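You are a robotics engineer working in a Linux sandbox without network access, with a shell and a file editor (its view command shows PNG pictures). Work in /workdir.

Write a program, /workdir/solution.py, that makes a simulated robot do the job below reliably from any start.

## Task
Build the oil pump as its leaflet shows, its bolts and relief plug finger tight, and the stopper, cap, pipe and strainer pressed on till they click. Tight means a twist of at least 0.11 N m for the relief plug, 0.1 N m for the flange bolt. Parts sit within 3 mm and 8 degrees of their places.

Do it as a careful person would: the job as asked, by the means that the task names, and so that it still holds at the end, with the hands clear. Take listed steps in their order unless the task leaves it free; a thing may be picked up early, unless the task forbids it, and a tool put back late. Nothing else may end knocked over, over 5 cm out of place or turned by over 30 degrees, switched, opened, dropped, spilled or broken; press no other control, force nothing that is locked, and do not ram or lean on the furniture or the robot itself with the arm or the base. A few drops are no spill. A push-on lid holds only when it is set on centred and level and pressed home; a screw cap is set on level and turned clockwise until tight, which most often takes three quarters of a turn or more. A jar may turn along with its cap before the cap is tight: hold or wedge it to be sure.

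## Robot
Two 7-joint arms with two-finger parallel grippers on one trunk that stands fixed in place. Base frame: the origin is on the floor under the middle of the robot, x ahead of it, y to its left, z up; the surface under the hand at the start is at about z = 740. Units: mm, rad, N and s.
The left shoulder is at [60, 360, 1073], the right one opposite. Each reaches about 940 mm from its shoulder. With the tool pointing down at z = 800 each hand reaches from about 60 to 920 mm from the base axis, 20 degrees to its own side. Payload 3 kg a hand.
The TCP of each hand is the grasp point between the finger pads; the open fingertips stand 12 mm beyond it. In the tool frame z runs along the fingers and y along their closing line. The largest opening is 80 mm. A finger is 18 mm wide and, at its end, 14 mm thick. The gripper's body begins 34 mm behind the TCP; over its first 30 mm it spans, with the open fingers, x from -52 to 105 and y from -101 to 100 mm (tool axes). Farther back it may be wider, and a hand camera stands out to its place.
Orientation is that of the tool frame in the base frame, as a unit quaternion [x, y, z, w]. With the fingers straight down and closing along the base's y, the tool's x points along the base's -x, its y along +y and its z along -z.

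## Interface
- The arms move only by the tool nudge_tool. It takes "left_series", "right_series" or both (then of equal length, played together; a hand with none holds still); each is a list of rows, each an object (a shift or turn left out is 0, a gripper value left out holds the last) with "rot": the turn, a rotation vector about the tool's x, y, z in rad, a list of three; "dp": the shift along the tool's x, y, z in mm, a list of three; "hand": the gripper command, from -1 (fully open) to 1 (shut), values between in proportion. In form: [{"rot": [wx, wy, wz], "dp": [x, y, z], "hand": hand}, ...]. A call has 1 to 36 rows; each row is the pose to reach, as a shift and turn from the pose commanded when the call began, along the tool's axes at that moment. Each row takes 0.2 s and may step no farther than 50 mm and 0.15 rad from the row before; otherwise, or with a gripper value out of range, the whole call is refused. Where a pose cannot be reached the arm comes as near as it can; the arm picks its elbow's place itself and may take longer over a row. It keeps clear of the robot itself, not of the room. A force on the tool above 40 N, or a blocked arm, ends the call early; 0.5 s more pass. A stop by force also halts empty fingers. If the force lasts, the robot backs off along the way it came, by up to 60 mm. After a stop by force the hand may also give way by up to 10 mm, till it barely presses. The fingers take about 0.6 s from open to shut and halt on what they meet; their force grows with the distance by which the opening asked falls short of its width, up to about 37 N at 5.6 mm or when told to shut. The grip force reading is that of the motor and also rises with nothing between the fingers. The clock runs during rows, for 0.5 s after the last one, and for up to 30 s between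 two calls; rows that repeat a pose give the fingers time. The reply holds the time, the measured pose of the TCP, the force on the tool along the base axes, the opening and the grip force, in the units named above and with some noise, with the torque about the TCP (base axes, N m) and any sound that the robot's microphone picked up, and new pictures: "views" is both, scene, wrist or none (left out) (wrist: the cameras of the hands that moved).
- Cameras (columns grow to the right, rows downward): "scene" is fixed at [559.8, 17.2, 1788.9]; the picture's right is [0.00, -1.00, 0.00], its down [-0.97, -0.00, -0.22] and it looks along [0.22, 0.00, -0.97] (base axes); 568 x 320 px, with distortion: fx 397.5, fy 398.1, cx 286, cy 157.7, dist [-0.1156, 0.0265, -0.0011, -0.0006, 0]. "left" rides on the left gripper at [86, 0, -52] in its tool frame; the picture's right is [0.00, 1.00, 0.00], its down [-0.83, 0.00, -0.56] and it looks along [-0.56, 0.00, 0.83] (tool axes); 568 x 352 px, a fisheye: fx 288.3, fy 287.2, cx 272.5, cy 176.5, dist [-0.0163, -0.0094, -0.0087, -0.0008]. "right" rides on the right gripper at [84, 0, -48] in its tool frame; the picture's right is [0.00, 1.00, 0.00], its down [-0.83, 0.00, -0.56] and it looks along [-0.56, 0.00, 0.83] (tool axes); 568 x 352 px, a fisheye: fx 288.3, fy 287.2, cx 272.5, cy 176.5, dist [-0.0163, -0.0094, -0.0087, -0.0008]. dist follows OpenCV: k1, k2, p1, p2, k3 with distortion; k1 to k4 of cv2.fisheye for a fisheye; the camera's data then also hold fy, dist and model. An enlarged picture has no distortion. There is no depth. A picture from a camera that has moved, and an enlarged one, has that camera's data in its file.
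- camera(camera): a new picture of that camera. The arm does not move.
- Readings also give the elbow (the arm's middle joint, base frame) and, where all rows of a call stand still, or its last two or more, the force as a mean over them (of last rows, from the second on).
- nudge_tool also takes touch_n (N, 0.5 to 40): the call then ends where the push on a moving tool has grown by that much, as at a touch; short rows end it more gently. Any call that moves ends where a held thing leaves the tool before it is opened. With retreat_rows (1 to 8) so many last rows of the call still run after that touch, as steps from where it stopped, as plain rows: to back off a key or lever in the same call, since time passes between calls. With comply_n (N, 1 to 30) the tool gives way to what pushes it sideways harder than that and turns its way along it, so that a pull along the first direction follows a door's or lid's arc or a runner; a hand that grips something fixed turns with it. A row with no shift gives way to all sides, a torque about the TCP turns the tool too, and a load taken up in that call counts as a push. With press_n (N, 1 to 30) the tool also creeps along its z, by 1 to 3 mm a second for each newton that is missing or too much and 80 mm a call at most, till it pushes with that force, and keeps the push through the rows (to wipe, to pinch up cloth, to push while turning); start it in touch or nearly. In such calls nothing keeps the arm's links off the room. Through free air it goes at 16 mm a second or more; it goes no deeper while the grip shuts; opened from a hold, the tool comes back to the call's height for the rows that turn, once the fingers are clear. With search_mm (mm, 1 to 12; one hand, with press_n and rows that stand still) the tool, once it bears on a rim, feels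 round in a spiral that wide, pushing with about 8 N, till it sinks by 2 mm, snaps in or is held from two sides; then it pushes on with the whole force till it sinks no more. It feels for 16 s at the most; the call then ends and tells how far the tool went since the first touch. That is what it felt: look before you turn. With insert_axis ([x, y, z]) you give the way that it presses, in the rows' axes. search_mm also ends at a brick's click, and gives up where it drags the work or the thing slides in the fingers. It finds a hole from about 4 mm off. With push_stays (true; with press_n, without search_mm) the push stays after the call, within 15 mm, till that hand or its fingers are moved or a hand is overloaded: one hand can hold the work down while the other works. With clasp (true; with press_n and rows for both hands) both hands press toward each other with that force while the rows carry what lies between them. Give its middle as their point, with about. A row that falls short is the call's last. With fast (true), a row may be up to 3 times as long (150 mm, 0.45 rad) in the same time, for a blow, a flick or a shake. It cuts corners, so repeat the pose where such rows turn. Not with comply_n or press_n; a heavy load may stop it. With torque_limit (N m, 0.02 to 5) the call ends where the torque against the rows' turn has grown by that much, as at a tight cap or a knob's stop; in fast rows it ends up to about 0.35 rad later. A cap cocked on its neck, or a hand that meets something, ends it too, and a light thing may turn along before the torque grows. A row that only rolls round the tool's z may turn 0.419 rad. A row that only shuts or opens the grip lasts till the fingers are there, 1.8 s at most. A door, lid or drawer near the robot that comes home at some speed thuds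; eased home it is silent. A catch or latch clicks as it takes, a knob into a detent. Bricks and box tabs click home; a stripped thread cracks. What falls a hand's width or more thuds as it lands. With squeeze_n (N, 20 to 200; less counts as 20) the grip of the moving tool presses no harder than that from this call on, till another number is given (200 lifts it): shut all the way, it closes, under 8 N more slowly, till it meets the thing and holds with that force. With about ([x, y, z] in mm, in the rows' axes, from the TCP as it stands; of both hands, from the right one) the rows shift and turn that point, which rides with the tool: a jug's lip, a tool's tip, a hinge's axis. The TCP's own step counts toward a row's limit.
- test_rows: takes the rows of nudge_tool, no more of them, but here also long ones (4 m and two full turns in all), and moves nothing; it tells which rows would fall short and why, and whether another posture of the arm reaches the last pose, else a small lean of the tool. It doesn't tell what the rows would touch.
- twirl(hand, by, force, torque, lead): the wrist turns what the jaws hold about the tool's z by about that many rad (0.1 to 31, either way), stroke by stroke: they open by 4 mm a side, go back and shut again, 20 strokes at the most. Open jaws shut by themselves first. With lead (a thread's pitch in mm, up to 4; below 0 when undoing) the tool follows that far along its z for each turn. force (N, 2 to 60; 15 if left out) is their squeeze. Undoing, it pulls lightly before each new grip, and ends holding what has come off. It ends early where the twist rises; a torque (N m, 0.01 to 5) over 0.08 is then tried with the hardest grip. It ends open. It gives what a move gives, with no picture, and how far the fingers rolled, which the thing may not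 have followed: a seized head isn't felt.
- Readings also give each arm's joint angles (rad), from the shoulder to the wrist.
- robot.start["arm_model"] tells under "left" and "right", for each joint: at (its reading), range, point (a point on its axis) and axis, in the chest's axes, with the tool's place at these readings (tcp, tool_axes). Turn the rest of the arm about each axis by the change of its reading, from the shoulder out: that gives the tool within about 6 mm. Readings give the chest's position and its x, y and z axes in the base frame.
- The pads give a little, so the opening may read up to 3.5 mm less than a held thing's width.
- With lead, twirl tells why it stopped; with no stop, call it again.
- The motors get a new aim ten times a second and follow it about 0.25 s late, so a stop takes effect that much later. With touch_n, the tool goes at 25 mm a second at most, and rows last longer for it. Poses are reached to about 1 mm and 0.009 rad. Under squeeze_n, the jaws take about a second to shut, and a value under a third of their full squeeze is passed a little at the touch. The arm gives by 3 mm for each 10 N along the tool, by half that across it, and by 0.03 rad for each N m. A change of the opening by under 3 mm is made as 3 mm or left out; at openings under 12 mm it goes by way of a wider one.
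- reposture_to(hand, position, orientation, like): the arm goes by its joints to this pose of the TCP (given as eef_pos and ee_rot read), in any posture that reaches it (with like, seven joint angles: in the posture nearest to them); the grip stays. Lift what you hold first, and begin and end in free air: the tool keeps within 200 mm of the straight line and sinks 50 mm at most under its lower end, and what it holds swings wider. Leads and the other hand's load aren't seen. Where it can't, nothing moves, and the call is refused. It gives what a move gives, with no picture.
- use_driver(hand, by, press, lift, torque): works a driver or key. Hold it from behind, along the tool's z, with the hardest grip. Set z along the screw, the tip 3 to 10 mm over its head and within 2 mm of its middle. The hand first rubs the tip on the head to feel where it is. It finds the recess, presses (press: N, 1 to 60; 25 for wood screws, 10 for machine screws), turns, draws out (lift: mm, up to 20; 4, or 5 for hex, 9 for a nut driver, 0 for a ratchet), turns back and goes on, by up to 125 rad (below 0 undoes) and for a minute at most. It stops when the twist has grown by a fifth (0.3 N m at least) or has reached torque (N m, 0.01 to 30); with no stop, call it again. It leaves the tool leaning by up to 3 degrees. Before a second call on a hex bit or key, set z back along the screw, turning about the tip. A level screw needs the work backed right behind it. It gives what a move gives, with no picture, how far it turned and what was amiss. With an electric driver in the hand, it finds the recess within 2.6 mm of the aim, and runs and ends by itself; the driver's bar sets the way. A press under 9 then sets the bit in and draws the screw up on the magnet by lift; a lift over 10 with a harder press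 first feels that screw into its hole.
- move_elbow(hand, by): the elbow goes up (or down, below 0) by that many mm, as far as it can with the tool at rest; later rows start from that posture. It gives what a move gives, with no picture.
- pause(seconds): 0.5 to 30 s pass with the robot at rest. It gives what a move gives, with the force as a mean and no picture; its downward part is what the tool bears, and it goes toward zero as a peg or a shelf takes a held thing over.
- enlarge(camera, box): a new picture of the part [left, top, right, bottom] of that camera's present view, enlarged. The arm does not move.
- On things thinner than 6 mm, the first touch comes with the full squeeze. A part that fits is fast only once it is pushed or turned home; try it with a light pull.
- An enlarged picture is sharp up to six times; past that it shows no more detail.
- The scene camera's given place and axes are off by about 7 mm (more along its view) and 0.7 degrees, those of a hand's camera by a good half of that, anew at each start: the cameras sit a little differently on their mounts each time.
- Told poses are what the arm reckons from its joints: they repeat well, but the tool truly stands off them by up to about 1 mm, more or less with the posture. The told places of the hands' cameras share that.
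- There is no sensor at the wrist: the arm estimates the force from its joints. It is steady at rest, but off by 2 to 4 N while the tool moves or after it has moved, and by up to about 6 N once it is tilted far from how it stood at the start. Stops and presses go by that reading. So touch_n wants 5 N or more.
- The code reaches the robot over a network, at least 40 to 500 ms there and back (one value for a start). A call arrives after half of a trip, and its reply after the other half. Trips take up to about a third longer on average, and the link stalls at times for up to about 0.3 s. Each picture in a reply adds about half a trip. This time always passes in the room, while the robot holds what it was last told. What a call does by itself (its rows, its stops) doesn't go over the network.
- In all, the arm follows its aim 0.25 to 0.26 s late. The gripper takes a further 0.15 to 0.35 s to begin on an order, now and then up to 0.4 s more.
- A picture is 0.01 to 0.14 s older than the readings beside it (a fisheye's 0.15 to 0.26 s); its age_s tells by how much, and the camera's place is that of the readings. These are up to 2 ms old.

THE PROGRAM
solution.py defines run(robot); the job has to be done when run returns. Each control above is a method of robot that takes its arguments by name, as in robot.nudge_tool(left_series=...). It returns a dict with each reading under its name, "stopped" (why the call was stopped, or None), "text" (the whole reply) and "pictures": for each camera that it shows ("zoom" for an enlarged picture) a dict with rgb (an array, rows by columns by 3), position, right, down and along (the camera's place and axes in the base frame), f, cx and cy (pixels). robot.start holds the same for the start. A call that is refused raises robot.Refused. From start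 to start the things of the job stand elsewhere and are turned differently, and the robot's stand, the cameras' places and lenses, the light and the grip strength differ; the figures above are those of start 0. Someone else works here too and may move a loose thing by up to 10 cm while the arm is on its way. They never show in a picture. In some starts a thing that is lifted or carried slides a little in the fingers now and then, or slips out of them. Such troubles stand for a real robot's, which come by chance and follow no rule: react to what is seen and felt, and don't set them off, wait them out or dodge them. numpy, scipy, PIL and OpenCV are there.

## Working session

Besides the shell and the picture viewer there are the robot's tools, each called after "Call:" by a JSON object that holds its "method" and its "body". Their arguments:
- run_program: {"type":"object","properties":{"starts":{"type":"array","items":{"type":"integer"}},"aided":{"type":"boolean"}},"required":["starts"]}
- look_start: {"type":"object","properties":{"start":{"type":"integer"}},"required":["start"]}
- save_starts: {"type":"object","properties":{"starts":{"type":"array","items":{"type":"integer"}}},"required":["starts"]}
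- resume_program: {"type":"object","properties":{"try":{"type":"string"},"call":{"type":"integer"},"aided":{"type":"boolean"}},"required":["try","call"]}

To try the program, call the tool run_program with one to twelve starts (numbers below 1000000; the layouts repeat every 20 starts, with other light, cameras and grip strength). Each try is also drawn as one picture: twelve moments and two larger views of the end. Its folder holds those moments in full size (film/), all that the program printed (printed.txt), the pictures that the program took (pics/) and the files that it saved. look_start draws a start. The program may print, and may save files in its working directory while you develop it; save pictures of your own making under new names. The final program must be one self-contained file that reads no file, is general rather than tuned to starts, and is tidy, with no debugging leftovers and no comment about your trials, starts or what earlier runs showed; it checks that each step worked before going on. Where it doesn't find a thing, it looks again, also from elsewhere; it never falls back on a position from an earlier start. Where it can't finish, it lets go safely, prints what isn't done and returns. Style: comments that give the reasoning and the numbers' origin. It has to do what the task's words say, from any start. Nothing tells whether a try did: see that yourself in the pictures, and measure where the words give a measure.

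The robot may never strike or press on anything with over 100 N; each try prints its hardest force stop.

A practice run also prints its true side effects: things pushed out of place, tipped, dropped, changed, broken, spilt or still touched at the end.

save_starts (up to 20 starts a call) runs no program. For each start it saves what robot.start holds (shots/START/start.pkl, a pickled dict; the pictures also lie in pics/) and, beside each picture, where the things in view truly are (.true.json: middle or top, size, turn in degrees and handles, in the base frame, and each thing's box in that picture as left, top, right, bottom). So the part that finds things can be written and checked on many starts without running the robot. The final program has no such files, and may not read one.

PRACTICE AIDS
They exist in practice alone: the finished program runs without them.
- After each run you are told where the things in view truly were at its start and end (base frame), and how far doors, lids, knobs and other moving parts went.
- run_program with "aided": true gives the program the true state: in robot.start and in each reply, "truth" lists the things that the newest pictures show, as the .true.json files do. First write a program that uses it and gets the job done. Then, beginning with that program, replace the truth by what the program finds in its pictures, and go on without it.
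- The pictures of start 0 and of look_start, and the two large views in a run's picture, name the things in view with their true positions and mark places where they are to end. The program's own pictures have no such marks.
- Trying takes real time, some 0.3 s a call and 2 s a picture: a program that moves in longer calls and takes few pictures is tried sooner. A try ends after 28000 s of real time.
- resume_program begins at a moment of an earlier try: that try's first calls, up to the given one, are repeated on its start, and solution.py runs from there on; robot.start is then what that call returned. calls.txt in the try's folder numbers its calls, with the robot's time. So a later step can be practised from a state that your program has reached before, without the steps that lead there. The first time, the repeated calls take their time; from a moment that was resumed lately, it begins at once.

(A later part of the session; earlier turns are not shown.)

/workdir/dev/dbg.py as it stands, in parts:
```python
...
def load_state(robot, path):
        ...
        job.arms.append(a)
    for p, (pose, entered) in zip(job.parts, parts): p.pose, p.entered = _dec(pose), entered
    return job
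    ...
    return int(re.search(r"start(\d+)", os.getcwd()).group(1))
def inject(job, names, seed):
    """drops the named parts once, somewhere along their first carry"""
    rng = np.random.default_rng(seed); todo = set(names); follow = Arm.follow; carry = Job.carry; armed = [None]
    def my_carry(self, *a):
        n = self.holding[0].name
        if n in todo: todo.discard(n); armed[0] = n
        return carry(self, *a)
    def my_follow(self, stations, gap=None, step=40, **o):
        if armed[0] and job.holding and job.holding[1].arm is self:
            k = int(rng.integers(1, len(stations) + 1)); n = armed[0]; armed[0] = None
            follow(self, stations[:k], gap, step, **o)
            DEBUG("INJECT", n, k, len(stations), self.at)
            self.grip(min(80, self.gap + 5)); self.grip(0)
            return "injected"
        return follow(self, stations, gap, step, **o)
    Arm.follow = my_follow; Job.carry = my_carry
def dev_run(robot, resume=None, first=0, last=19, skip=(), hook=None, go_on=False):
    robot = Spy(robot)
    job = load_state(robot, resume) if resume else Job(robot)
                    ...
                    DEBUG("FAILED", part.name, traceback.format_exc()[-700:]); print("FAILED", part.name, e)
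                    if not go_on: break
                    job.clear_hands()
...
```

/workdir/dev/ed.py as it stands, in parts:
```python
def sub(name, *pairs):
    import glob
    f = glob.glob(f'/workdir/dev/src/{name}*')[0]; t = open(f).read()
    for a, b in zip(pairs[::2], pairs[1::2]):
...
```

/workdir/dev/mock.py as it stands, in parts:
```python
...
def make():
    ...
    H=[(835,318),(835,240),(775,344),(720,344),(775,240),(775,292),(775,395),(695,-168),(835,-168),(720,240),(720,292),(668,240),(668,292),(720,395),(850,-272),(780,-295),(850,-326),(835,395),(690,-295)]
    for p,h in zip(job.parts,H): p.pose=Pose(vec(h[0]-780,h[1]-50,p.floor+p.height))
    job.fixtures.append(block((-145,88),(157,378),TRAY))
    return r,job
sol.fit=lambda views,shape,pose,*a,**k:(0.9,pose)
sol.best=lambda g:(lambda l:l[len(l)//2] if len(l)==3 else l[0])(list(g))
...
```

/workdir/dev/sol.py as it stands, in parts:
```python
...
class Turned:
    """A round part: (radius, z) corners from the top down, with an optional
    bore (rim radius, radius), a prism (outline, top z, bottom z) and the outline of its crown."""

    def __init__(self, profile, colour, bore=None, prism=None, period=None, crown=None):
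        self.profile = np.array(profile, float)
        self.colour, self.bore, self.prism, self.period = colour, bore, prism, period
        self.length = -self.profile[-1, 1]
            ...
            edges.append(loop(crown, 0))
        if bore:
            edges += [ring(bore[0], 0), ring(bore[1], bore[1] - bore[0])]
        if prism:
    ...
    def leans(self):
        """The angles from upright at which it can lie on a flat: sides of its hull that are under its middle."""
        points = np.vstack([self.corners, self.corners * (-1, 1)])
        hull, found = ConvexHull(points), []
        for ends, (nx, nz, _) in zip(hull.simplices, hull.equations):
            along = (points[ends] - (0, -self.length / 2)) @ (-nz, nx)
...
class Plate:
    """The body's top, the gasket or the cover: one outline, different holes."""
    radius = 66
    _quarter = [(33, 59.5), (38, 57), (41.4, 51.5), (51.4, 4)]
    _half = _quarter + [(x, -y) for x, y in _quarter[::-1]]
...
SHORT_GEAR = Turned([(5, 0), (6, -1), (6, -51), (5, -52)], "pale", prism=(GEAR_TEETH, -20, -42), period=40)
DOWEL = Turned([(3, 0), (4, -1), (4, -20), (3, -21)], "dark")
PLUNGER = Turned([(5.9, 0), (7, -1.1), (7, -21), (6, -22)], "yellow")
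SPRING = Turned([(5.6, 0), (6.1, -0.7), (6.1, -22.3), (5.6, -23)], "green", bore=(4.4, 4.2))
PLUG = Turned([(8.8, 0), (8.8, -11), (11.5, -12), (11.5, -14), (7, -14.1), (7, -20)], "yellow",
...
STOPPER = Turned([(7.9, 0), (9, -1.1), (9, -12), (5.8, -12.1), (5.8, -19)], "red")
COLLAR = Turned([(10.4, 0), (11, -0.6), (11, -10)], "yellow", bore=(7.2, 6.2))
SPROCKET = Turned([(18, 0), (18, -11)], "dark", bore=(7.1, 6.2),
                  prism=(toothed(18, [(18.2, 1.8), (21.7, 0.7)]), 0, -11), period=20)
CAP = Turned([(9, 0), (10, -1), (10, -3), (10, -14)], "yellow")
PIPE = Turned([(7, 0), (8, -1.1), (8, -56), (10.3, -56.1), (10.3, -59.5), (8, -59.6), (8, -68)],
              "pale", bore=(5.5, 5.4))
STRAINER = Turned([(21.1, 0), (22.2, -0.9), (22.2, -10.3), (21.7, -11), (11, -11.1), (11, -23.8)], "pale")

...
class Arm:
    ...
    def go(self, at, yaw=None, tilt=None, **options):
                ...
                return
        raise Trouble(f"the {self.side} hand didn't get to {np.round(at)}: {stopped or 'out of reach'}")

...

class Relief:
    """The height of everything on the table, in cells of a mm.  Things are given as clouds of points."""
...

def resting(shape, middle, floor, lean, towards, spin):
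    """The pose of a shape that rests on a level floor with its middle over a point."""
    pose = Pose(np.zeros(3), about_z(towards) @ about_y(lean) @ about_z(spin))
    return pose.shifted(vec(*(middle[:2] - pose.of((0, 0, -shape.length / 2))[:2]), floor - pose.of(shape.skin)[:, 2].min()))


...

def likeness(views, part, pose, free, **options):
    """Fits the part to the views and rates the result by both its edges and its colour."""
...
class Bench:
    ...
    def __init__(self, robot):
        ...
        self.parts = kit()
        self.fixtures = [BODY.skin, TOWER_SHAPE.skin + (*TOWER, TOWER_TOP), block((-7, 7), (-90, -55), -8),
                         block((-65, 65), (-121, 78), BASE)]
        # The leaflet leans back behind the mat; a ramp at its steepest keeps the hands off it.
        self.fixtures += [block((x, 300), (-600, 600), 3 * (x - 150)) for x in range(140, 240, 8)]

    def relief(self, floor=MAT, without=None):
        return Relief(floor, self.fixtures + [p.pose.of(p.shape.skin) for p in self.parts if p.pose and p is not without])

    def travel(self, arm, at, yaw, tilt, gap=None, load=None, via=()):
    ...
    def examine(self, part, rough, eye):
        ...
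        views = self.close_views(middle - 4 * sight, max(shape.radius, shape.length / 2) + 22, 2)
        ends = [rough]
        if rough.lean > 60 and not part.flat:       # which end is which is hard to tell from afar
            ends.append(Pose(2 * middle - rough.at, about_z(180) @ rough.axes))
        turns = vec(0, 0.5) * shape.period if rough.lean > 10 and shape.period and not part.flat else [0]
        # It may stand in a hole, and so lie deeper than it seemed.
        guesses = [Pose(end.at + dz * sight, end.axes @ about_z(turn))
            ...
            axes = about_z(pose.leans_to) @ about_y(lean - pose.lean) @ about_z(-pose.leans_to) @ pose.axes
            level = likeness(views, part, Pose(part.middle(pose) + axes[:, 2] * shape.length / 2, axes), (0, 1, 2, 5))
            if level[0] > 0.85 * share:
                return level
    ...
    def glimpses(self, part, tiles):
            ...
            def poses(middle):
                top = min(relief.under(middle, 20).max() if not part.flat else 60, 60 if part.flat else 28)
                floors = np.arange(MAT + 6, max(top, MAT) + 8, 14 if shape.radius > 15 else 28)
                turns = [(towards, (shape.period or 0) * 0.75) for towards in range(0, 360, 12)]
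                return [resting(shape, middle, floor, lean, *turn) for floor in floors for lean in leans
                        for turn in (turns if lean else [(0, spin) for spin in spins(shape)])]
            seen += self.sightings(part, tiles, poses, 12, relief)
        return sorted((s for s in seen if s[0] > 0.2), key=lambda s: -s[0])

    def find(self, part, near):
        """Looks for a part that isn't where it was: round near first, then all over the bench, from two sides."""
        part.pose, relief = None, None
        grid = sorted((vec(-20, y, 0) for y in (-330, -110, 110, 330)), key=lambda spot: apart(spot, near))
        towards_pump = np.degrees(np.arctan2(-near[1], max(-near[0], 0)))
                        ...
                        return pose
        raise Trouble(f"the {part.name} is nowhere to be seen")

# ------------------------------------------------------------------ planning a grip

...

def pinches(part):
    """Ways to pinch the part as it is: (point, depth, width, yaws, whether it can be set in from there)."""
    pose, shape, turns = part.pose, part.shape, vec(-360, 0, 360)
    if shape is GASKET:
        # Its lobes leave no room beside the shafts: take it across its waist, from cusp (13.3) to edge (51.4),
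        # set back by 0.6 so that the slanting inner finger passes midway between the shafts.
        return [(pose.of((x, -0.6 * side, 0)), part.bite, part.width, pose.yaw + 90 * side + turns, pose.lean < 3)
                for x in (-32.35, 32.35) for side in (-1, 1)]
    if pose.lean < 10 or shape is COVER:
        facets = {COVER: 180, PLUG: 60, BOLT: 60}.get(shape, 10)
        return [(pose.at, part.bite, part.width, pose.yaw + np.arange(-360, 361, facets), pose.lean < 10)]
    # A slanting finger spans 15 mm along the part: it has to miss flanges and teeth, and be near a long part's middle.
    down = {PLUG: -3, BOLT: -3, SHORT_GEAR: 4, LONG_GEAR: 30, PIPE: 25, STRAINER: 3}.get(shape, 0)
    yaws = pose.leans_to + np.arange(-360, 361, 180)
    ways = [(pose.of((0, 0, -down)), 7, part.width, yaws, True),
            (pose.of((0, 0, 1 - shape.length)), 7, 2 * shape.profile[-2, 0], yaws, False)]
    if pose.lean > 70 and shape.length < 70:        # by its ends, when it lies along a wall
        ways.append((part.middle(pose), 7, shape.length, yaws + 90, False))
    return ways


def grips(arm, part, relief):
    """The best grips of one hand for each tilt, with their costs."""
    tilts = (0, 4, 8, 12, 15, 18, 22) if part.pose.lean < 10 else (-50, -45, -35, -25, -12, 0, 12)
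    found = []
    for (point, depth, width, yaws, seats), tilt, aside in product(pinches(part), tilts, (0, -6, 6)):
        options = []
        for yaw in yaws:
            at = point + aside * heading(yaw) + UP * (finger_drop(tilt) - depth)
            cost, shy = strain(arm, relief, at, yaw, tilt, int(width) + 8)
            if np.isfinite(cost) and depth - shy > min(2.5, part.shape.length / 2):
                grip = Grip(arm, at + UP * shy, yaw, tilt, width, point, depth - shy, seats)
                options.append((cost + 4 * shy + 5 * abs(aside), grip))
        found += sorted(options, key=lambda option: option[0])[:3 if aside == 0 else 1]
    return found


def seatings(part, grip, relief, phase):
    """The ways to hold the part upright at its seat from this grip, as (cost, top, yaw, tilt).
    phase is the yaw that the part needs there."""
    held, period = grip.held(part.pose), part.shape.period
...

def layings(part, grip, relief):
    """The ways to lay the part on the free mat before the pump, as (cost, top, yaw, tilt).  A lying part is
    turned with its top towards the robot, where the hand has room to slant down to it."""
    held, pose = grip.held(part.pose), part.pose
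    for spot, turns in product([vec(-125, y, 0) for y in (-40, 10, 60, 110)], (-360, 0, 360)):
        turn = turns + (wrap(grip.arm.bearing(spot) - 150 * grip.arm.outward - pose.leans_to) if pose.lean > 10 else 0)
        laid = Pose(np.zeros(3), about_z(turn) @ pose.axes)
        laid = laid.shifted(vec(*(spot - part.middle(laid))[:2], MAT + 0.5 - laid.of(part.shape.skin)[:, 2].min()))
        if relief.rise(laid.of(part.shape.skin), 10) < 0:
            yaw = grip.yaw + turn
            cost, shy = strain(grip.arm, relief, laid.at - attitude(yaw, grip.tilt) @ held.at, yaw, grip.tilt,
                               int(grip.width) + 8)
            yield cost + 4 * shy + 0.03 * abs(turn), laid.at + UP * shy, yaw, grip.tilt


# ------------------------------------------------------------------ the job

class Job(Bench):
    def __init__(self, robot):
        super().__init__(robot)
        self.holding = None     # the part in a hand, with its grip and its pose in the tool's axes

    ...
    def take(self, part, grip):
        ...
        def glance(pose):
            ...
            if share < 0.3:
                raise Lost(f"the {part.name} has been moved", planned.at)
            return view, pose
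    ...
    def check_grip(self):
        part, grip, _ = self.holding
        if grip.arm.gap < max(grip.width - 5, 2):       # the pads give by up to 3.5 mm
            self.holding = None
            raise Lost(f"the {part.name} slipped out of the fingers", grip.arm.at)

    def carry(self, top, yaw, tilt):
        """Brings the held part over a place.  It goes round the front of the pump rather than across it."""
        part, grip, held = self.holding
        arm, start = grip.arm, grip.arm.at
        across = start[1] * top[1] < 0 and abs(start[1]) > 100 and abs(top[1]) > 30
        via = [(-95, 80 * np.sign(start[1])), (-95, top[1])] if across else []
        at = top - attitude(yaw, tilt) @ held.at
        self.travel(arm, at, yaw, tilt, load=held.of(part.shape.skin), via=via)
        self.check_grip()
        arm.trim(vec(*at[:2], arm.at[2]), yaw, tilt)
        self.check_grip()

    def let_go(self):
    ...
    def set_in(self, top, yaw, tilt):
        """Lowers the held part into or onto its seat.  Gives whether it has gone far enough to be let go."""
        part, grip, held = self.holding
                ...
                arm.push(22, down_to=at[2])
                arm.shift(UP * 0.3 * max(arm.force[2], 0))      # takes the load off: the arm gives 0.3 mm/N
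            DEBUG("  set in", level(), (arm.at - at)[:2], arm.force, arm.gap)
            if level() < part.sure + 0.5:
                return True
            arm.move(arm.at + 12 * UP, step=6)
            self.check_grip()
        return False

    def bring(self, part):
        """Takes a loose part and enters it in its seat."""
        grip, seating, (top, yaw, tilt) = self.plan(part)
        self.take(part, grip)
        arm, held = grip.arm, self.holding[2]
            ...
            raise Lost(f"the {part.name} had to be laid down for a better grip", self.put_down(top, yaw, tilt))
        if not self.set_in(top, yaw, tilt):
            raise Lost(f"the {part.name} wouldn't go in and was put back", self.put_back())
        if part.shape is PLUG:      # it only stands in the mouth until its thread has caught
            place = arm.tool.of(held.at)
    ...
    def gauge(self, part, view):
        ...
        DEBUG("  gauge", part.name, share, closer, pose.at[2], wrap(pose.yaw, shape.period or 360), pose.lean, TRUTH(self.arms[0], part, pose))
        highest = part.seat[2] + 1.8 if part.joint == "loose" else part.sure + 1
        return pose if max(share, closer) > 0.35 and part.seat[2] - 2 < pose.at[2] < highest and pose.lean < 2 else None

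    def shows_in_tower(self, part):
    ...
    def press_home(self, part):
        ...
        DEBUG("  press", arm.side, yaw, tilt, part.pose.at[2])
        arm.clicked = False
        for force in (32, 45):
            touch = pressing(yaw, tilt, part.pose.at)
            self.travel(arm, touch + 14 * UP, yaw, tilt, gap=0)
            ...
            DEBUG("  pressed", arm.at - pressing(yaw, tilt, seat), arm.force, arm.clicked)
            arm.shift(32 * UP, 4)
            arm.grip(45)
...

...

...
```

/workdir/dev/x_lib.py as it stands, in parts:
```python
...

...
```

```bash
cd /workdir && python3 - <<'E'
import sys,re; sys.path.insert(0,'/workdir/dev')
from ed import *
sub('b_', '''    """A round part: (radius, z) corners from the top down, with an optional
    bore (rim radius, radius), a prism (outline, top z, bottom z) and the outline of its crown."""

    def __init__(self, profile, colour, bore=None, prism=None, period=None, crown=None):
        self.profile = np.array(profile, float)
''', '''    """A round part: (radius, z) corners from the top down.  It may have a bore (rim radius, radius), a socket
    underneath (radius), a prism (outline, top z, bottom z) and a crown's outline; two_way if its ends are alike."""

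    def __init__(self, profile, colour, bore=None, socket=None, prism=None, period=None, crown=None, two_way=False):
        self.profile, self.two_way = np.array(profile, float), two_way
''',
'''        if bore:
            edges += [ring(bore[0], 0)''', '''        if socket:
            edges.append(ring(socket, -self.length))
        if bore:
            edges += [ring(bore[0], 0)''',
'''        """The angles from upright at which it can lie on a flat: sides of its hull that are under its middle."""
        points = np.vstack([self.corners, self.corners * (-1, 1)])
        hull, found = ConvexHull(points), []
''', '''        """The other angles at which it can rest on a flat: sides of its hull that are under its middle."""
        points = np.vstack([self.corners, self.corners * (-1, 1)])
        hull, found = ConvexHull(points), [] if self.two_way or self.length > 40 else [180]
''',
'''    radius = 66
''', '''    radius, two_way = 66, True
''',
'(3, -21)], "dark")', '(3, -21)], "dark", two_way=True)',
'(6, -22)], "yellow")', '(6, -22)], "yellow", two_way=True)',
'bore=(4.4, 4.2))', 'bore=(4.4, 4.2), two_way=True)',
'bore=(7.2, 6.2))', 'bore=(7.2, 6.2), socket=6.2, two_way=True)',
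'''bore=(7.1, 6.2),
                  prism=(toothed(18, [(18.2, 1.8), (21.7, 0.7)]), 0, -11), period=20)''', '''bore=(7.1, 6.2), socket=6.2,
                  prism=(toothed(18, [(18.2, 1.8), (21.7, 0.7)]), 0, -11), period=20, two_way=True)''',
'(10, -3), (10, -14)], "yellow")', '(10, -14)], "yellow", socket=6.2)',
'(11, -23.8)], "pale")', '(11, -23.8)], "pale", socket=8.2)')

sub('g_', '''        ends = [rough]
        if rough.lean > 60 and not part.flat:       # which end is which is hard to tell from afar
            ends.append(Pose(2 * middle - rough.at, about_z(180) @ rough.axes))
''', '''        ends = [rough]
        if not shape.two_way:       # which end is which is hard to tell from afar
            flips = [rough.axes * (1, -1, -1)] + [about_z(180) @ rough.axes] * bool(60 < rough.lean < 120)
            ends += [centred(shape, middle, axes) for axes in flips]
''', '''            level = likeness(views, part, Pose(part.middle(pose) + axes[:, 2] * shape.length / 2, axes), (0, 1, 2, 5))
''', '''            level = likeness(views, part, centred(shape, part.middle(pose), axes), (0, 1, 2, 5))
''', '''def resting(shape, middle, floor, lean, towards, spin):
    """The pose of a shape that rests on a level floor with its middle over a point."""
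    pose = Pose(np.zeros(3), about_z(towards) @ about_y(lean) @ about_z(spin))
    return pose.shifted(vec(*(middle[:2] - pose.of((0, 0, -shape.length / 2))[:2]), floor - pose.of(shape.skin)[:, 2].min()))
''', '''def centred(shape, middle, axes):
    return Pose(middle + axes[:, 2] * shape.length / 2, axes)


def resting(shape, middle, axes, floor):
    """The pose of a shape that rests on a level floor with its middle over a point."""
    pose = centred(shape, middle, axes)
    return pose.shifted(UP * (floor - pose.of(shape.skin)[:, 2].min()))
''', '''                top = min(relief.under(middle, 20).max() if not part.flat else 60, 60 if part.flat else 28)
                floors = np.arange(MAT + 6, max(top, MAT) + 8, 14 if shape.radius > 15 else 28)
                turns = [(towards, (shape.period or 0) * 0.75) for towards in range(0, 360, 12)]
                return [resting(shape, middle, floor, lean, *turn) for floor in floors for lean in leans
                        for turn in (turns if lean else [(0, spin) for spin in spins(shape)])]
            seen += self.sightings(part, tiles, poses, 12, relief)
        return sorted((s for s in seen if s[0] > 0.2), key=lambda s: -s[0])
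''', '''                # A plate may even hang on the long shaft; the rest can't lie higher than on the cover's boss.
                top = 60 if part.flat else min(28, relief.under(middle, 45))
                return [resting(shape, middle, axes, floor) for axes in stances(shape, leans)
                        for floor in np.arange(MAT + 6, top + 8, 14 if shape.radius > 15 else 28)]
            seen += self.sightings(part, tiles, poses, 12, relief)
        return sorted((s for s in seen if s[0] > 0.2 and not self.taken(part, s[1])), key=lambda s: -s[0])
''', '''def likeness(''', '''def stances(shape, leans):
    """The axes that a shape may have at these leans; a gear lies on two teeth."""
    for lean in leans:
        if lean % 180:
            yield from (about_z(to) @ about_y(lean) @ about_z(0.75 * (shape.period or 0)) for to in range(0, 360, 12))
        else:
            yield from (about_y(lean) @ about_z(spin) for spin in spins(shape))


def likeness(''',
'''        """Looks for a part that isn't where it was: round near first, then all over the bench, from two sides."""
        part.pose, relief = None, None
''', '''        """Looks for a part that isn't where it was: round near first, then all over the bench, from two sides.
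        Gives its pose, or None."""
''', '''        raise Trouble(f"the {part.name} is nowhere to be seen")

''', '''        return None

    def follow_pump(self):
        """The pump stands loose.  If it has been shifted, the frame goes with it and the rest stays behind."""
        lids = [Part("body", BODY, MAT, 40, 0, 0, (0, 0, 0), 0, 0)] + [p for p in self.parts if p.flat and p.entered]
        lid, seat = lids[-1], vec(*lids[-1].seat)
        view, = self.close_views(seat, 130, 1)
        guesses = [Pose(seat, about_z(yaw)) for yaw in range(-30, 31, 3)]
        share, seen = fit([view], lid.shape, scan(view, lid.shape, guesses, 100)[0][1], (0, 1, 5))
        DEBUG("  pump", share, seen.at, seen.yaw)
        if share < 0.45 or max(apart(seen.at, seat), abs(seen.yaw)) < 2:
            return
        share, seen = self.examine(lid, seen, view.camera.at)
        if share > 0.45 and abs(seen.at[2] - seat[2]) < 2:
            moved = Pose(vec(*seen.at[:2], 0), about_z(seen.yaw))
            DEBUG("  PUMP MOVED", share, moved.at, moved.yaw)
            for arm in self.arms:
                arm.rebase(arm.frame.carry(moved))
            self.fixtures = [moved.local(points) for points in self.fixtures]
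            for part in self.parts:
                if not part.entered:
                    part.home, part.pose = (pose and pose.seen_from(moved) for pose in (part.home, part.pose))

''',
'''        self.fixtures = [BODY.skin, TOWER_SHAPE.skin + (*TOWER, TOWER_TOP), block((-7, 7), (-90, -55), -8),
                         block((-65, 65), (-121, 78), BASE)]
        # The leaflet leans back behind the mat; a ramp at its steepest keeps the hands off it.
        self.fixtures += [block(''', '''        # The leaflet leans back behind the mat; a ramp at its steepest keeps the hands off it.
        self.fixtures = [block(''',
'''        return Relief(floor, self.fixtures + [p.pose.of(p.shape.skin) for p in self.parts if p.pose and p is not without])
''', '''        parts = [p.pose.of(p.shape.skin) for p in self.parts if p.pose and p is not without]
        return Relief(floor, PUMP + self.fixtures + parts)
''')
sub('f_', '''class Relief:''', '''# The body, the relief tower, the web between them and the base plate.
PUMP = [BODY.skin, TOWER_SHAPE.skin + (*TOWER, TOWER_TOP), block((-7, 7), (-90, -55), -8),
        block((-65, 65), (-121, 78), BASE)]


class Relief:''')

between('h_', 'def pinches', 'def seatings', '''def pinches(part):
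    """Ways to pinch the part as it is: (point, depth, width, yaws, whether it can be set in from there)."""
    pose, shape = part.pose, part.shape

    def every(step):
        return np.arange(-360, 361, step)

    if shape is GASKET:
        # Its lobes leave no room beside the shafts: take it across its waist, from cusp (13.3) to edge (51.4),
        # set back by 0.6 so that the slanting inner finger passes midway between the shafts.
        waist = [(pose.of((x, -0.6 * side, 0)), part.bite, part.width, pose.yaw + 90 * side + every(360), True)
                 for x in (-32.35, 32.35) for side in (-1, 1) if pose.lean < 1.5]
        # Flat on the mat or askew, it is taken between a lobe and an end, to be put back on its rails.
        slant = np.radians(pose.lean)
        return waist + [(pose.of((0, y, 0)), 5 + 12 * np.sin(slant), 21.4 * np.cos(slant), pose.yaw + every(180), False)
                        for y in (-48.8, 48.8)]
    if pose.lean < 10 or shape is COVER:
        facets = {COVER: 180, PLUG: 60, BOLT: 60}.get(shape, 10)
        return [(pose.at, part.bite, part.width, pose.yaw + every(facets), pose.lean < 10)]
    # A slanting finger spans 15 mm along the part: it has to miss flanges and teeth, and be near a long part's middle.
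    down = {PLUG: -3, BOLT: -3, SHORT_GEAR: 4, LONG_GEAR: 30, PIPE: 25, STRAINER: 3}.get(shape, 0)
    yaws = pose.leans_to + every(180 if pose.lean < 170 else 20)
    ways = [(pose.of((0, 0, -down)), 7, part.width, yaws, True),
            (pose.of((0, 0, 1 - shape.length)), 7, 2 * shape.profile[-2, 0], yaws, False)]
    if 70 < pose.lean < 110 and shape.length < 70:      # by its ends, when it lies along a wall
        ways.append((part.middle(pose), 7, shape.length, yaws + 90, False))
    return ways


def grips(arm, part, relief):
    """The best grips of one hand for each tilt, with their costs."""
    tilts = (0, 4, 8, 12, 15, 18, 22) if part.pose.lean < 10 or part.flat else (-50, -45, -35, -25, -12, 0, 12)
    found = []
    for (point, depth, width, yaws, seats), tilt, aside in product(pinches(part), tilts, (0, -6, 6)):
        options = []
        for yaw in yaws:
            at = point + aside * heading(yaw) + UP * (finger_drop(tilt) - depth)
            cost, shy = strain(arm, relief, at, yaw, tilt, int(width) + 8)
            if np.isfinite(cost) and depth - shy > (2.5 if seats else min(2.5, part.shape.length / 2)):
                shy = min(shy, depth - 2.5)     # for the thin gasket the fingertips go right down to the mat
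                grip = Grip(arm, at + UP * shy, yaw, tilt, width, point, depth - shy, seats)
                options.append((cost + 4 * shy + 5 * abs(aside), grip))
        found += sorted(options, key=lambda option: option[0])[:3 if aside == 0 else 1]
    return found


''')
between('h_', 'def layings', '# ------------------------------------------------------------------ the job', '''def layings(part, grip, relief):
    """The ways to lay the part down for a better grip, as (cost, top, yaw, tilt).  A plate goes back to its place
    in the kit, the rest to the free mat before the pump.  What stands on its head is tipped onto its side, and what
    lies is turned with its top towards the robot, where the hand has room to slant down to it."""
    arm, shape, held = grip.arm, part.shape, grip.held(part.pose)
    tilt = 25 if part.pose.lean > 150 else grip.tilt
    tipped = Pose(np.zeros(3), attitude(grip.yaw, tilt) @ held.axes)
    if part.flat and part.home:
        places = [(part.home.at, part.floor, wrap(part.home.yaw - tipped.yaw, shape.period))]
    else:
        places = [(spot, MAT, wrap(arm.bearing(spot) - 150 * arm.outward - tipped.leans_to) * (tipped.lean > 10))
                  for spot in (vec(-125, y, 0) for y in (-40, 10, 60, 110))]
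    for (spot, floor, turn), turns in product(places, (-360, 0, 360)):
        laid, yaw = resting(shape, spot, about_z(turn) @ tipped.axes, floor + 0.5), grip.yaw + turn + turns
        if relief.rise(laid.of(shape.skin), 10) < 0:
            cost, shy = strain(arm, relief, laid.at - attitude(yaw, tilt) @ held.at, yaw, tilt, int(grip.width) + 8)
            cost += 4 * shy + 0.03 * abs(yaw - grip.yaw) + 3 * max(0, tipped.lean - 110)
            yield cost, laid.at + UP * shy, yaw, tilt


''')
sub('h_', '''        part, grip, _ = self.holding
        if grip.arm.gap < max(grip.width - 5, 2):       # the pads give by up to 3.5 mm
            self.holding = None
            raise Lost(f"the {part.name} slipped out of the fingers", grip.arm.at)
''', '''        part, grip, held = self.holding
        if grip.arm.gap < max(grip.width - 5, 2):       # the pads give by up to 3.5 mm
            self.holding = None
            raise Lost(f"the {part.name} slipped out of the fingers", grip.arm.tool.of(held.at))
''', '''        self.travel(arm, at, yaw, tilt, load=held.of(part.shape.skin), via=via)
        self.check_grip()
''', '''        try:
            self.travel(arm, at, yaw, tilt, load=held.of(part.shape.skin), via=via)
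        finally:
            self.check_grip()
''', '''        """Lowers the held part into or onto its seat.  Gives whether it has gone far enough to be let go."""''',
'''        """Lowers the held part into or onto its seat, far enough to be let go."""''',
'''                arm.shift(UP * 0.3 * max(arm.force[2], 0))      # takes the load off: the arm gives 0.3 mm/N
''', '', '''                return True
            arm.move(arm.at + 12 * UP, step=6)
            self.check_grip()
        return False
''', '''                return
            arm.move(arm.at + 12 * UP, step=6)
            self.check_grip()
        raise Trouble(f"the {part.name} won't go in")
''', '''        if not self.set_in(top, yaw, tilt):
            raise Lost(f"the {part.name} wouldn't go in and was put back", self.put_back())
''', '''        self.set_in(top, yaw, tilt)
''', '''        highest = part.seat[2] + 1.8 if part.joint == "loose" else part.sure + 1
        return pose if max(share, closer) > 0.35 and part.seat[2] - 2 < pose.at[2] < highest and pose.lean < 2 else None
''', '''        return pose if max(share, closer) > 0.35 and part.in_seat(pose) else None
''', '''        arm.clicked = False
        for force in (32, 45):
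            touch''', '''        for force in (32, 45):
            touch''', '''            arm.shift(32 * UP, 4)
            arm.grip(45)
''', '''            arm.go(touch + 30 * UP, step=10)
''', '''            if arm.spare_reach(seat - 6 * axes[:, 2], bearing, lean) > 6:''', '''            if arm.reaches(seat - 6 * axes[:, 2], bearing, lean, 6):''')
between('h_', '    def mount(', 'def run(', '''    def retrieve(self, part, near):
        """Finds out where the part is after something has gone wrong."""
        if self.holding:
            near = self.put_back()
        elif near is None:
            near = part.pose.at if part.pose else vec(*part.seat)
        part.pose, part.entered = None, False
        self.follow_pump()
        if not (apart(near, part.seat) < 30 and self.inspect(part)):
            part.pose = self.find(part, near)
            part.entered = part.pose is not None and part.in_seat(part.pose)

    def mount(self, part):
        """Puts one part in for good, fetching it anew whenever something goes wrong."""
        trouble = None if part.pose else Trouble(f"the {part.name} isn't in the kit")
        for arm in self.arms:
            arm.clicked = False
        for _ in range(8):
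            try:
                if trouble:
                    self.retrieve(part, trouble.near)
                    if not part.pose:
                        break
                if not part.entered:
                    self.bring(part)
                if part.joint == "thread":
                    self.tighten(part)
                elif part.joint == "tight" or part.joint == "snap" and not any(arm.clicked for arm in self.arms):
                    self.press_home(part)
                return
            except Trouble as caught:
                trouble = caught
                print(f"Trying again: {trouble}.")
                DEBUG("LOST", str(trouble), trouble.near)
        raise trouble if part.pose else Trouble(f"the {part.name} is nowhere to be seen")

    def clear_hands(self):
        """Puts back what is still held, or else sets it down where it is, and takes both hands away."""
        with suppress(Trouble):
            if self.holding:
                self.put_back()
        if self.holding:
            arm = self.holding[1].arm
            arm.move(vec(*arm.at[:2], MAT), step=10, touch_n=10)
            self.let_go()
        for arm in self.arms:
            try:
                arm.park()
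            except Trouble as trouble:
                print(f"While clearing the hands: {trouble}.")


''')
import glob
f=glob.glob('dev/src/h_*')[0]; t=open(f).read().replace('raise Lost(','raise Trouble('); open(f,'w').write(t)
E
grep -n "Lost" dev/src/*.py; grep -n "fixtures" dev/*.py | grep -v "^dev/x_\|^dev/sol.py\|^dev/t[0-9]\.py"; dev/build.sh dev/r_all.py && time python3 dev/mock.py | cut -c1-200
```

```text
dev/dbg.py:38:    pickle.dump((_calls[0], arms, [(_enc(p.pose), p.entered) for p in job.parts], job.fixtures), open(f"state_{name}.pkl", "wb"))
dev/dbg.py:42:    _calls[0], arms, parts, job.fixtures = pickle.load(open(path, "rb"))
dev/mock.py:50:    job.fixtures.append(block((-145,88),(157,378),TRAY))
dev/t11.py:9:job.fixtures.append(block((-145,88),(157,378),TRAY))
short gear plan -19.9 left -30.0 4 [ 0.   0.  -4.4] 17.0 12 True [  0. -18.  20.] -30.0 4.0
   -> 11 21 []
long gear plan -23.5 left -10.0 4 [ 0.   0.  -9.4] 22.0 12 True [ 0. 18. 60.] -10.0 4.0
   -> 20 38 []
dowel 1 plan -12.1 left -10.0 12 [0.  0.  5.6] 8.0 8 True [  0. -51.  15.] -60 12.0
  press left -30 6 11.5
   -> 36 63 []
dowel 2 plan -18.4 left -10.0 4 [0.  0.  4.6] 8.0 8 True [ 0. 51. 15.] -90 4.0
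  press left -80 0 11.5
   -> 51 85 []
relief plunger plan -9.9 left -10.0 15 [0.  0.  5.9] 8.0 14 True [  0. -96.  31.] -30 15.0
   -> 63 108 []
relief spring plan -9.7 left -10.0 15 [0.  0.  5.9] 8.0 12 True [  0. -96.  31.] -30 15.0
   -> 76 135 []
relief plug plan -9.7 left 0.0 15 [0.  0.  4.4] 9.5 19 True [  0.  -96.   40.5] -30 15.0
  tighten right 0
   -> 107 185 []
gasket plan 33.3 right 90.0 12 [0.  0.  8.6] 5.0 38 True [0. 0. 7.] 90.0 12.0
   -> 116 203 []
cover plan 4.7 right 0.0 15 [0.  0.  2.9] 11.0 60 True [ 0.  0. 28.] 0.0 15.0
   -> 126 223 []
flange bolt 1 plan -27.0 left 0.0 0 [0.  0.  4.5] 7.5 13 True [-30.   48.   32.7] -20 -0.0
  tighten left 0
   -> 154 260 [(141, 'hand', 1.5, array([-30.,  48.,  38.]), 60), (141, 'hand', 9.5, array([-30.,  48.,  30.]), 60), (144, 'hand', 10.2, array([-30.,  48.,  29.]), -150), (144, 'hand', 10.2, array([-3
flange bolt 2 plan -8.0 left 0.0 18 [0.  0.  6.7] 7.5 13 True [ 30.  -48.   32.7] -20 18.0
  tighten right 10
   -> 184 306 []
flange bolt 3 plan -18.9 left 0.0 4 [0.  0.  5.1] 7.5 13 True [30.  48.  32.7] 0 4.0
  tighten left 0
   -> 212 344 []
flange bolt 4 plan -23.7 left 0.0 0 [0.  0.  4.5] 7.5 13 True [-30.  -48.   32.7] 10 -0.0
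  tighten left 0
   -> 239 383 []
stopper plan -12.1 left 0.0 15 [0.  0.  4.9] 9.0 18 True [38.  0. 33.] -10 15.0
  press left -10 12 32.0
   -> 256 408 []
collar plan 4.0 right 10.0 18 [0.  0.  6.2] 8.0 22 True [ 0.  18.  38.5] 30 18.0
   -> 268 430 []
sprocket plan -5.6 right 30.0 15 [0.  0.  4.9] 9.0 43 True [ 0.  18.  49.4] 30.0 15.0
   -> 278 449 []
cap plan 3.5 right 10.0 18 [0.  0.  3.2] 11.0 20 True [ 0.  18.  65.2] 30 18.0
  press left -20 0 64.2
   -> 296 480 []
pipe plan -25.0 left 0.0 0 [ 0.  0. -8.] 20.0 16 True [-38.    0.   79.1] -20 -0.0
  press left -20 0 78.2
   -> 311 505 []
strainer plan -19.3 right 10.0 4 [0.  0.  1.6] 11.0 44.4 True [-38.    0.   91.6] 30 4.0
  press left -20 0 90.7
   -> 330 536 []
[]
real	0m23.835s
user	0m23.659s
sys	0m0.324s
```

```bash
cd /workdir && python3 - <<'E'
import sys; sys.path.insert(0,'/workdir/dev')
from ed import *
sub('h_', '''        for arm in self.arms:
            arm.clicked = False
        for _ in range(8):''', '''        for _ in range(8):''', '''        grip, seating, (top, yaw, tilt) = self.plan(part)
''', '''        for arm in self.arms:
            arm.clicked = False
        grip, seating, (top, yaw, tilt) = self.plan(part)
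''')
t=open('dev/dbg.py').read()
t=t.replace("[(_enc(p.pose), p.entered) for p in job.parts]","[(_enc(p.pose), p.entered, _enc(p.home)) for p in job.parts]")
t=t.replace("for p, (pose, entered) in zip(job.parts, parts): p.pose, p.entered = _dec(pose), entered","for p, (pose, entered, *home) in zip(job.parts, parts): p.pose, p.entered, p.home = _dec(pose), entered, _dec(home[0] if home else pose)")
a=t.index("def inject("); b=t.index("def dev_run")
t=t[:a]+'''def inject(job, names, seed):
    """drops the named parts once, on the move, somewhere along their first carry"""
    rng = np.random.default_rng(seed); todo = set(names); send = Arm.send; carry = Job.carry; armed = [None]
    def my_carry(self, *a):
        n = self.holding[0].name
        if n in todo: todo.discard(n); armed[0] = n
        return carry(self, *a)
    def my_send(self, rows, **o):
        if armed[0] and job.holding and job.holding[1].arm is self and len(rows) > 6:
            k = int(rng.integers(2, len(rows) - 2)); n = armed[0]; armed[0] = None; total = len(rows)
            rows = [dict(r, **(grip_order(min(80, self.gap + 9)) if i >= k else {})) for i, r in enumerate(rows[:k + 3])]
            send(self, rows, **o)
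            DEBUG("INJECT", n, k, total, self.at)
            send(self, [dict(dp=(UP * 25 @ self.tool.axes).tolist())]); send(self, [grip_order(0)] * 2)
            return dict(self.reply, stopped="injected")
        return send(self, rows, **o)
    Arm.send = my_send; Job.carry = my_carry
'''+t[b:]
t=t.replace("if not go_on: break","if not go_on or k in (0, 1, 2, 3, 7, 8): break")
open('dev/dbg.py','w').write(t)
t=open('dev/mock.py').read()
t=t.replace("p.pose=Pose(vec(h[0]-780,h[1]-50,p.floor+p.height))","p.home=p.pose=Pose(vec(h[0]-780,h[1]-50,p.floor+p.height))")
t=t.replace("    return r,job\nsol.fit","    job.fixtures+=[job.parts[7].pose.of(block((-34,34),(y-3,y+3),-2)) for y in (-38,38)]\n    return r,job\nsol.fit")
open('dev/mock.py','w').write(t)
E
cat > dev/t16.py <<'E'
"""random fallen poses through planner + kinematic mock"""
import sys,time; sys.path.insert(0,'/workdir/dev')
from mock import *
log=[]
sol.DEBUG=lambda *a:log.append(a) if len(a)>1 and a[1:2]==('plan',) else None
seed=int(sys.argv[1]); rng=np.random.default_rng(seed); N=int(sys.argv[2])
for k in [int(x) for x in sys.argv[3:]]:
  for n in range(N):
    r,job=make(); part=job.parts[k]
    for p in job.parts[:k]: p.pose=Pose(vec(*p.seat)); p.entered=True
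    relief=job.relief(without=part); sh=part.shape
    while True:
        u=rng.random(); spot=part.home.at*(1-u)+vec(*part.seat)*u+np.r_[rng.normal(0,35,2),0]
        if spot[0]>110: continue
        leans=sh.leans() or [0]
        lean=leans[rng.integers(len(leans))]
        axes=about_z(rng.uniform(0,360) if not part.flat else rng.normal(0,15))@about_y(lean)@about_z(0.75*(sh.period or 0)*(not part.flat))
        floor=relief.under(spot); pose=resting(sh,spot,axes,floor)
        u=relief.under(pose.of(sh.skin))
        if (abs(u-floor)<0.5).mean()>0.9 and relief.rise(pose.of(sh.skin),1)<0.5 and spot[0]<110: break
    part.pose=pose; out=f'{part.name:14} at {part.middle(pose).round().astype(int)} lean {lean:.0f} to {pose.leans_to:.0f}:'; t=time.time()
    for attempt in range(3):
        log.clear()
        try:
            let_go=job.let_go; where=[]
            def lg(): where.append(Job.let_go(job)); return where[-1]
            job.let_go=lg
            job.bring(part); a=log[0]; out+=f' SEATED({a[3][0]} {a[4]:.0f}/{a[5]} d{a[7]:.1f} -> {a[-2]:.0f}/{a[-1]:.0f})'; break
        except Trouble as e:
            if 'laid' not in str(e): out+=' FAIL '+str(e); break
            a=log[0]; w=where[-1]; out+=f' relay({a[3][0]} {a[4]:.0f}/{a[5]} d{a[7]:.1f} lean {w.lean:.0f} drop {w.of(sh.skin)[:,2].min()-MAT:.0f})'
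            lean=min([0,*[l for l in sh.leans() if l<170]],key=lambda l:abs(l-w.lean))
            part.pose=part.home if part.flat else resting(sh,part.middle(w),about_z(w.leans_to)@about_y(lean),MAT); r.w=0
    print(out,[h[1:3] for h in r.hits][:3] or '',f'{time.time()-t:.0f}s',flush=True)
E
dev/build.sh dev/r_all.py; (timeout 550 python3 dev/t16.py 1 5 0 1 2 4 6 7 8 > /tmp/a.txt 2>&1 & timeout 550 python3 dev/t16.py 2 5 9 13 14 15 16 17 18 > /tmp/b.txt 2>&1; wait); cat /tmp/a.txt /tmp/b.txt | sed 's/  */ /g' | cut -c1-210
```

```text
short gear at [ 56 133 -30] lean 129 to 112: FAIL the short gear lies where no hand can take it 0s
Traceback (most recent call last):
 File "/workdir/dev/t16.py", line 28, in <module>
 job.bring(part); a=log[0]; out+=f' SEATED({a[3][0]} {a[4]:.0f}/{a[5]} d{a[7]:.1f} -> {a[-2]:.0f}/{a[-1]:.0f})'; break
 ~~~~~~~~~^^^^^^
 File "/workdir/dev/sol.py", line 1340, in bring
 self.take(part, grip)
 ~~~~~~~~~^^^^^^^^^^^^
 File "/workdir/dev/mock.py", line 58, in take
 def take(self,part,grip): grip.arm.robot.w=grip.width; grip.arm.robot.active=part; _take(self,part,grip)
 ~~~~~^^^^^^^^^^^^^^^^
 File "/workdir/dev/sol.py", line 1245, in take
 DEBUG(" grip", arm.at - at, arm.gap, arm.force)
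 ~~~~~^^^^^^^^^^^^^^^^^^^^^^^^^^^^^^^^^^^^^^^^^^^
 File "/workdir/dev/t16.py", line 5, in <lambda>
 sol.DEBUG=lambda *a:log.append(a) if len(a)>1 and a[1:2]==('plan',) else None
 ^^^^^^^^^^^^^^^^^
ValueError: The truth value of an array with more than one element is ambiguous. Use a.any() or a.all()
Traceback (most recent call last):
 File "/workdir/dev/t16.py", line 28, in <module>
 job.bring(part); a=log[0]; out+=f' SEATED({a[3][0]} {a[4]:.0f}/{a[5]} d{a[7]:.1f} -> {a[-2]:.0f}/{a[-1]:.0f})'; break
 ~~~~~~~~~^^^^^^
 File "/workdir/dev/sol.py", line 1340, in bring
 self.take(part, grip)
 ~~~~~~~~~^^^^^^^^^^^^
 File "/workdir/dev/mock.py", line 58, in take
 def take(self,part,grip): grip.arm.robot.w=grip.width; grip.arm.robot.active=part; _take(self,part,grip)
 ~~~~~^^^^^^^^^^^^^^^^
 File "/workdir/dev/sol.py", line 1245, in take
 DEBUG(" grip", arm.at - at, arm.gap, arm.force)
 ~~~~~^^^^^^^^^^^^^^^^^^^^^^^^^^^^^^^^^^^^^^^^^^^
 File "/workdir/dev/t16.py", line 5, in <lambda>
 sol.DEBUG=lambda *a:log.append(a) if len(a)>1 and a[1:2]==('plan',) else None
 ^^^^^^^^^^^^^^^^^
ValueError: The truth value of an array with more than one element is ambiguous. Use a.any() or a.all()
```

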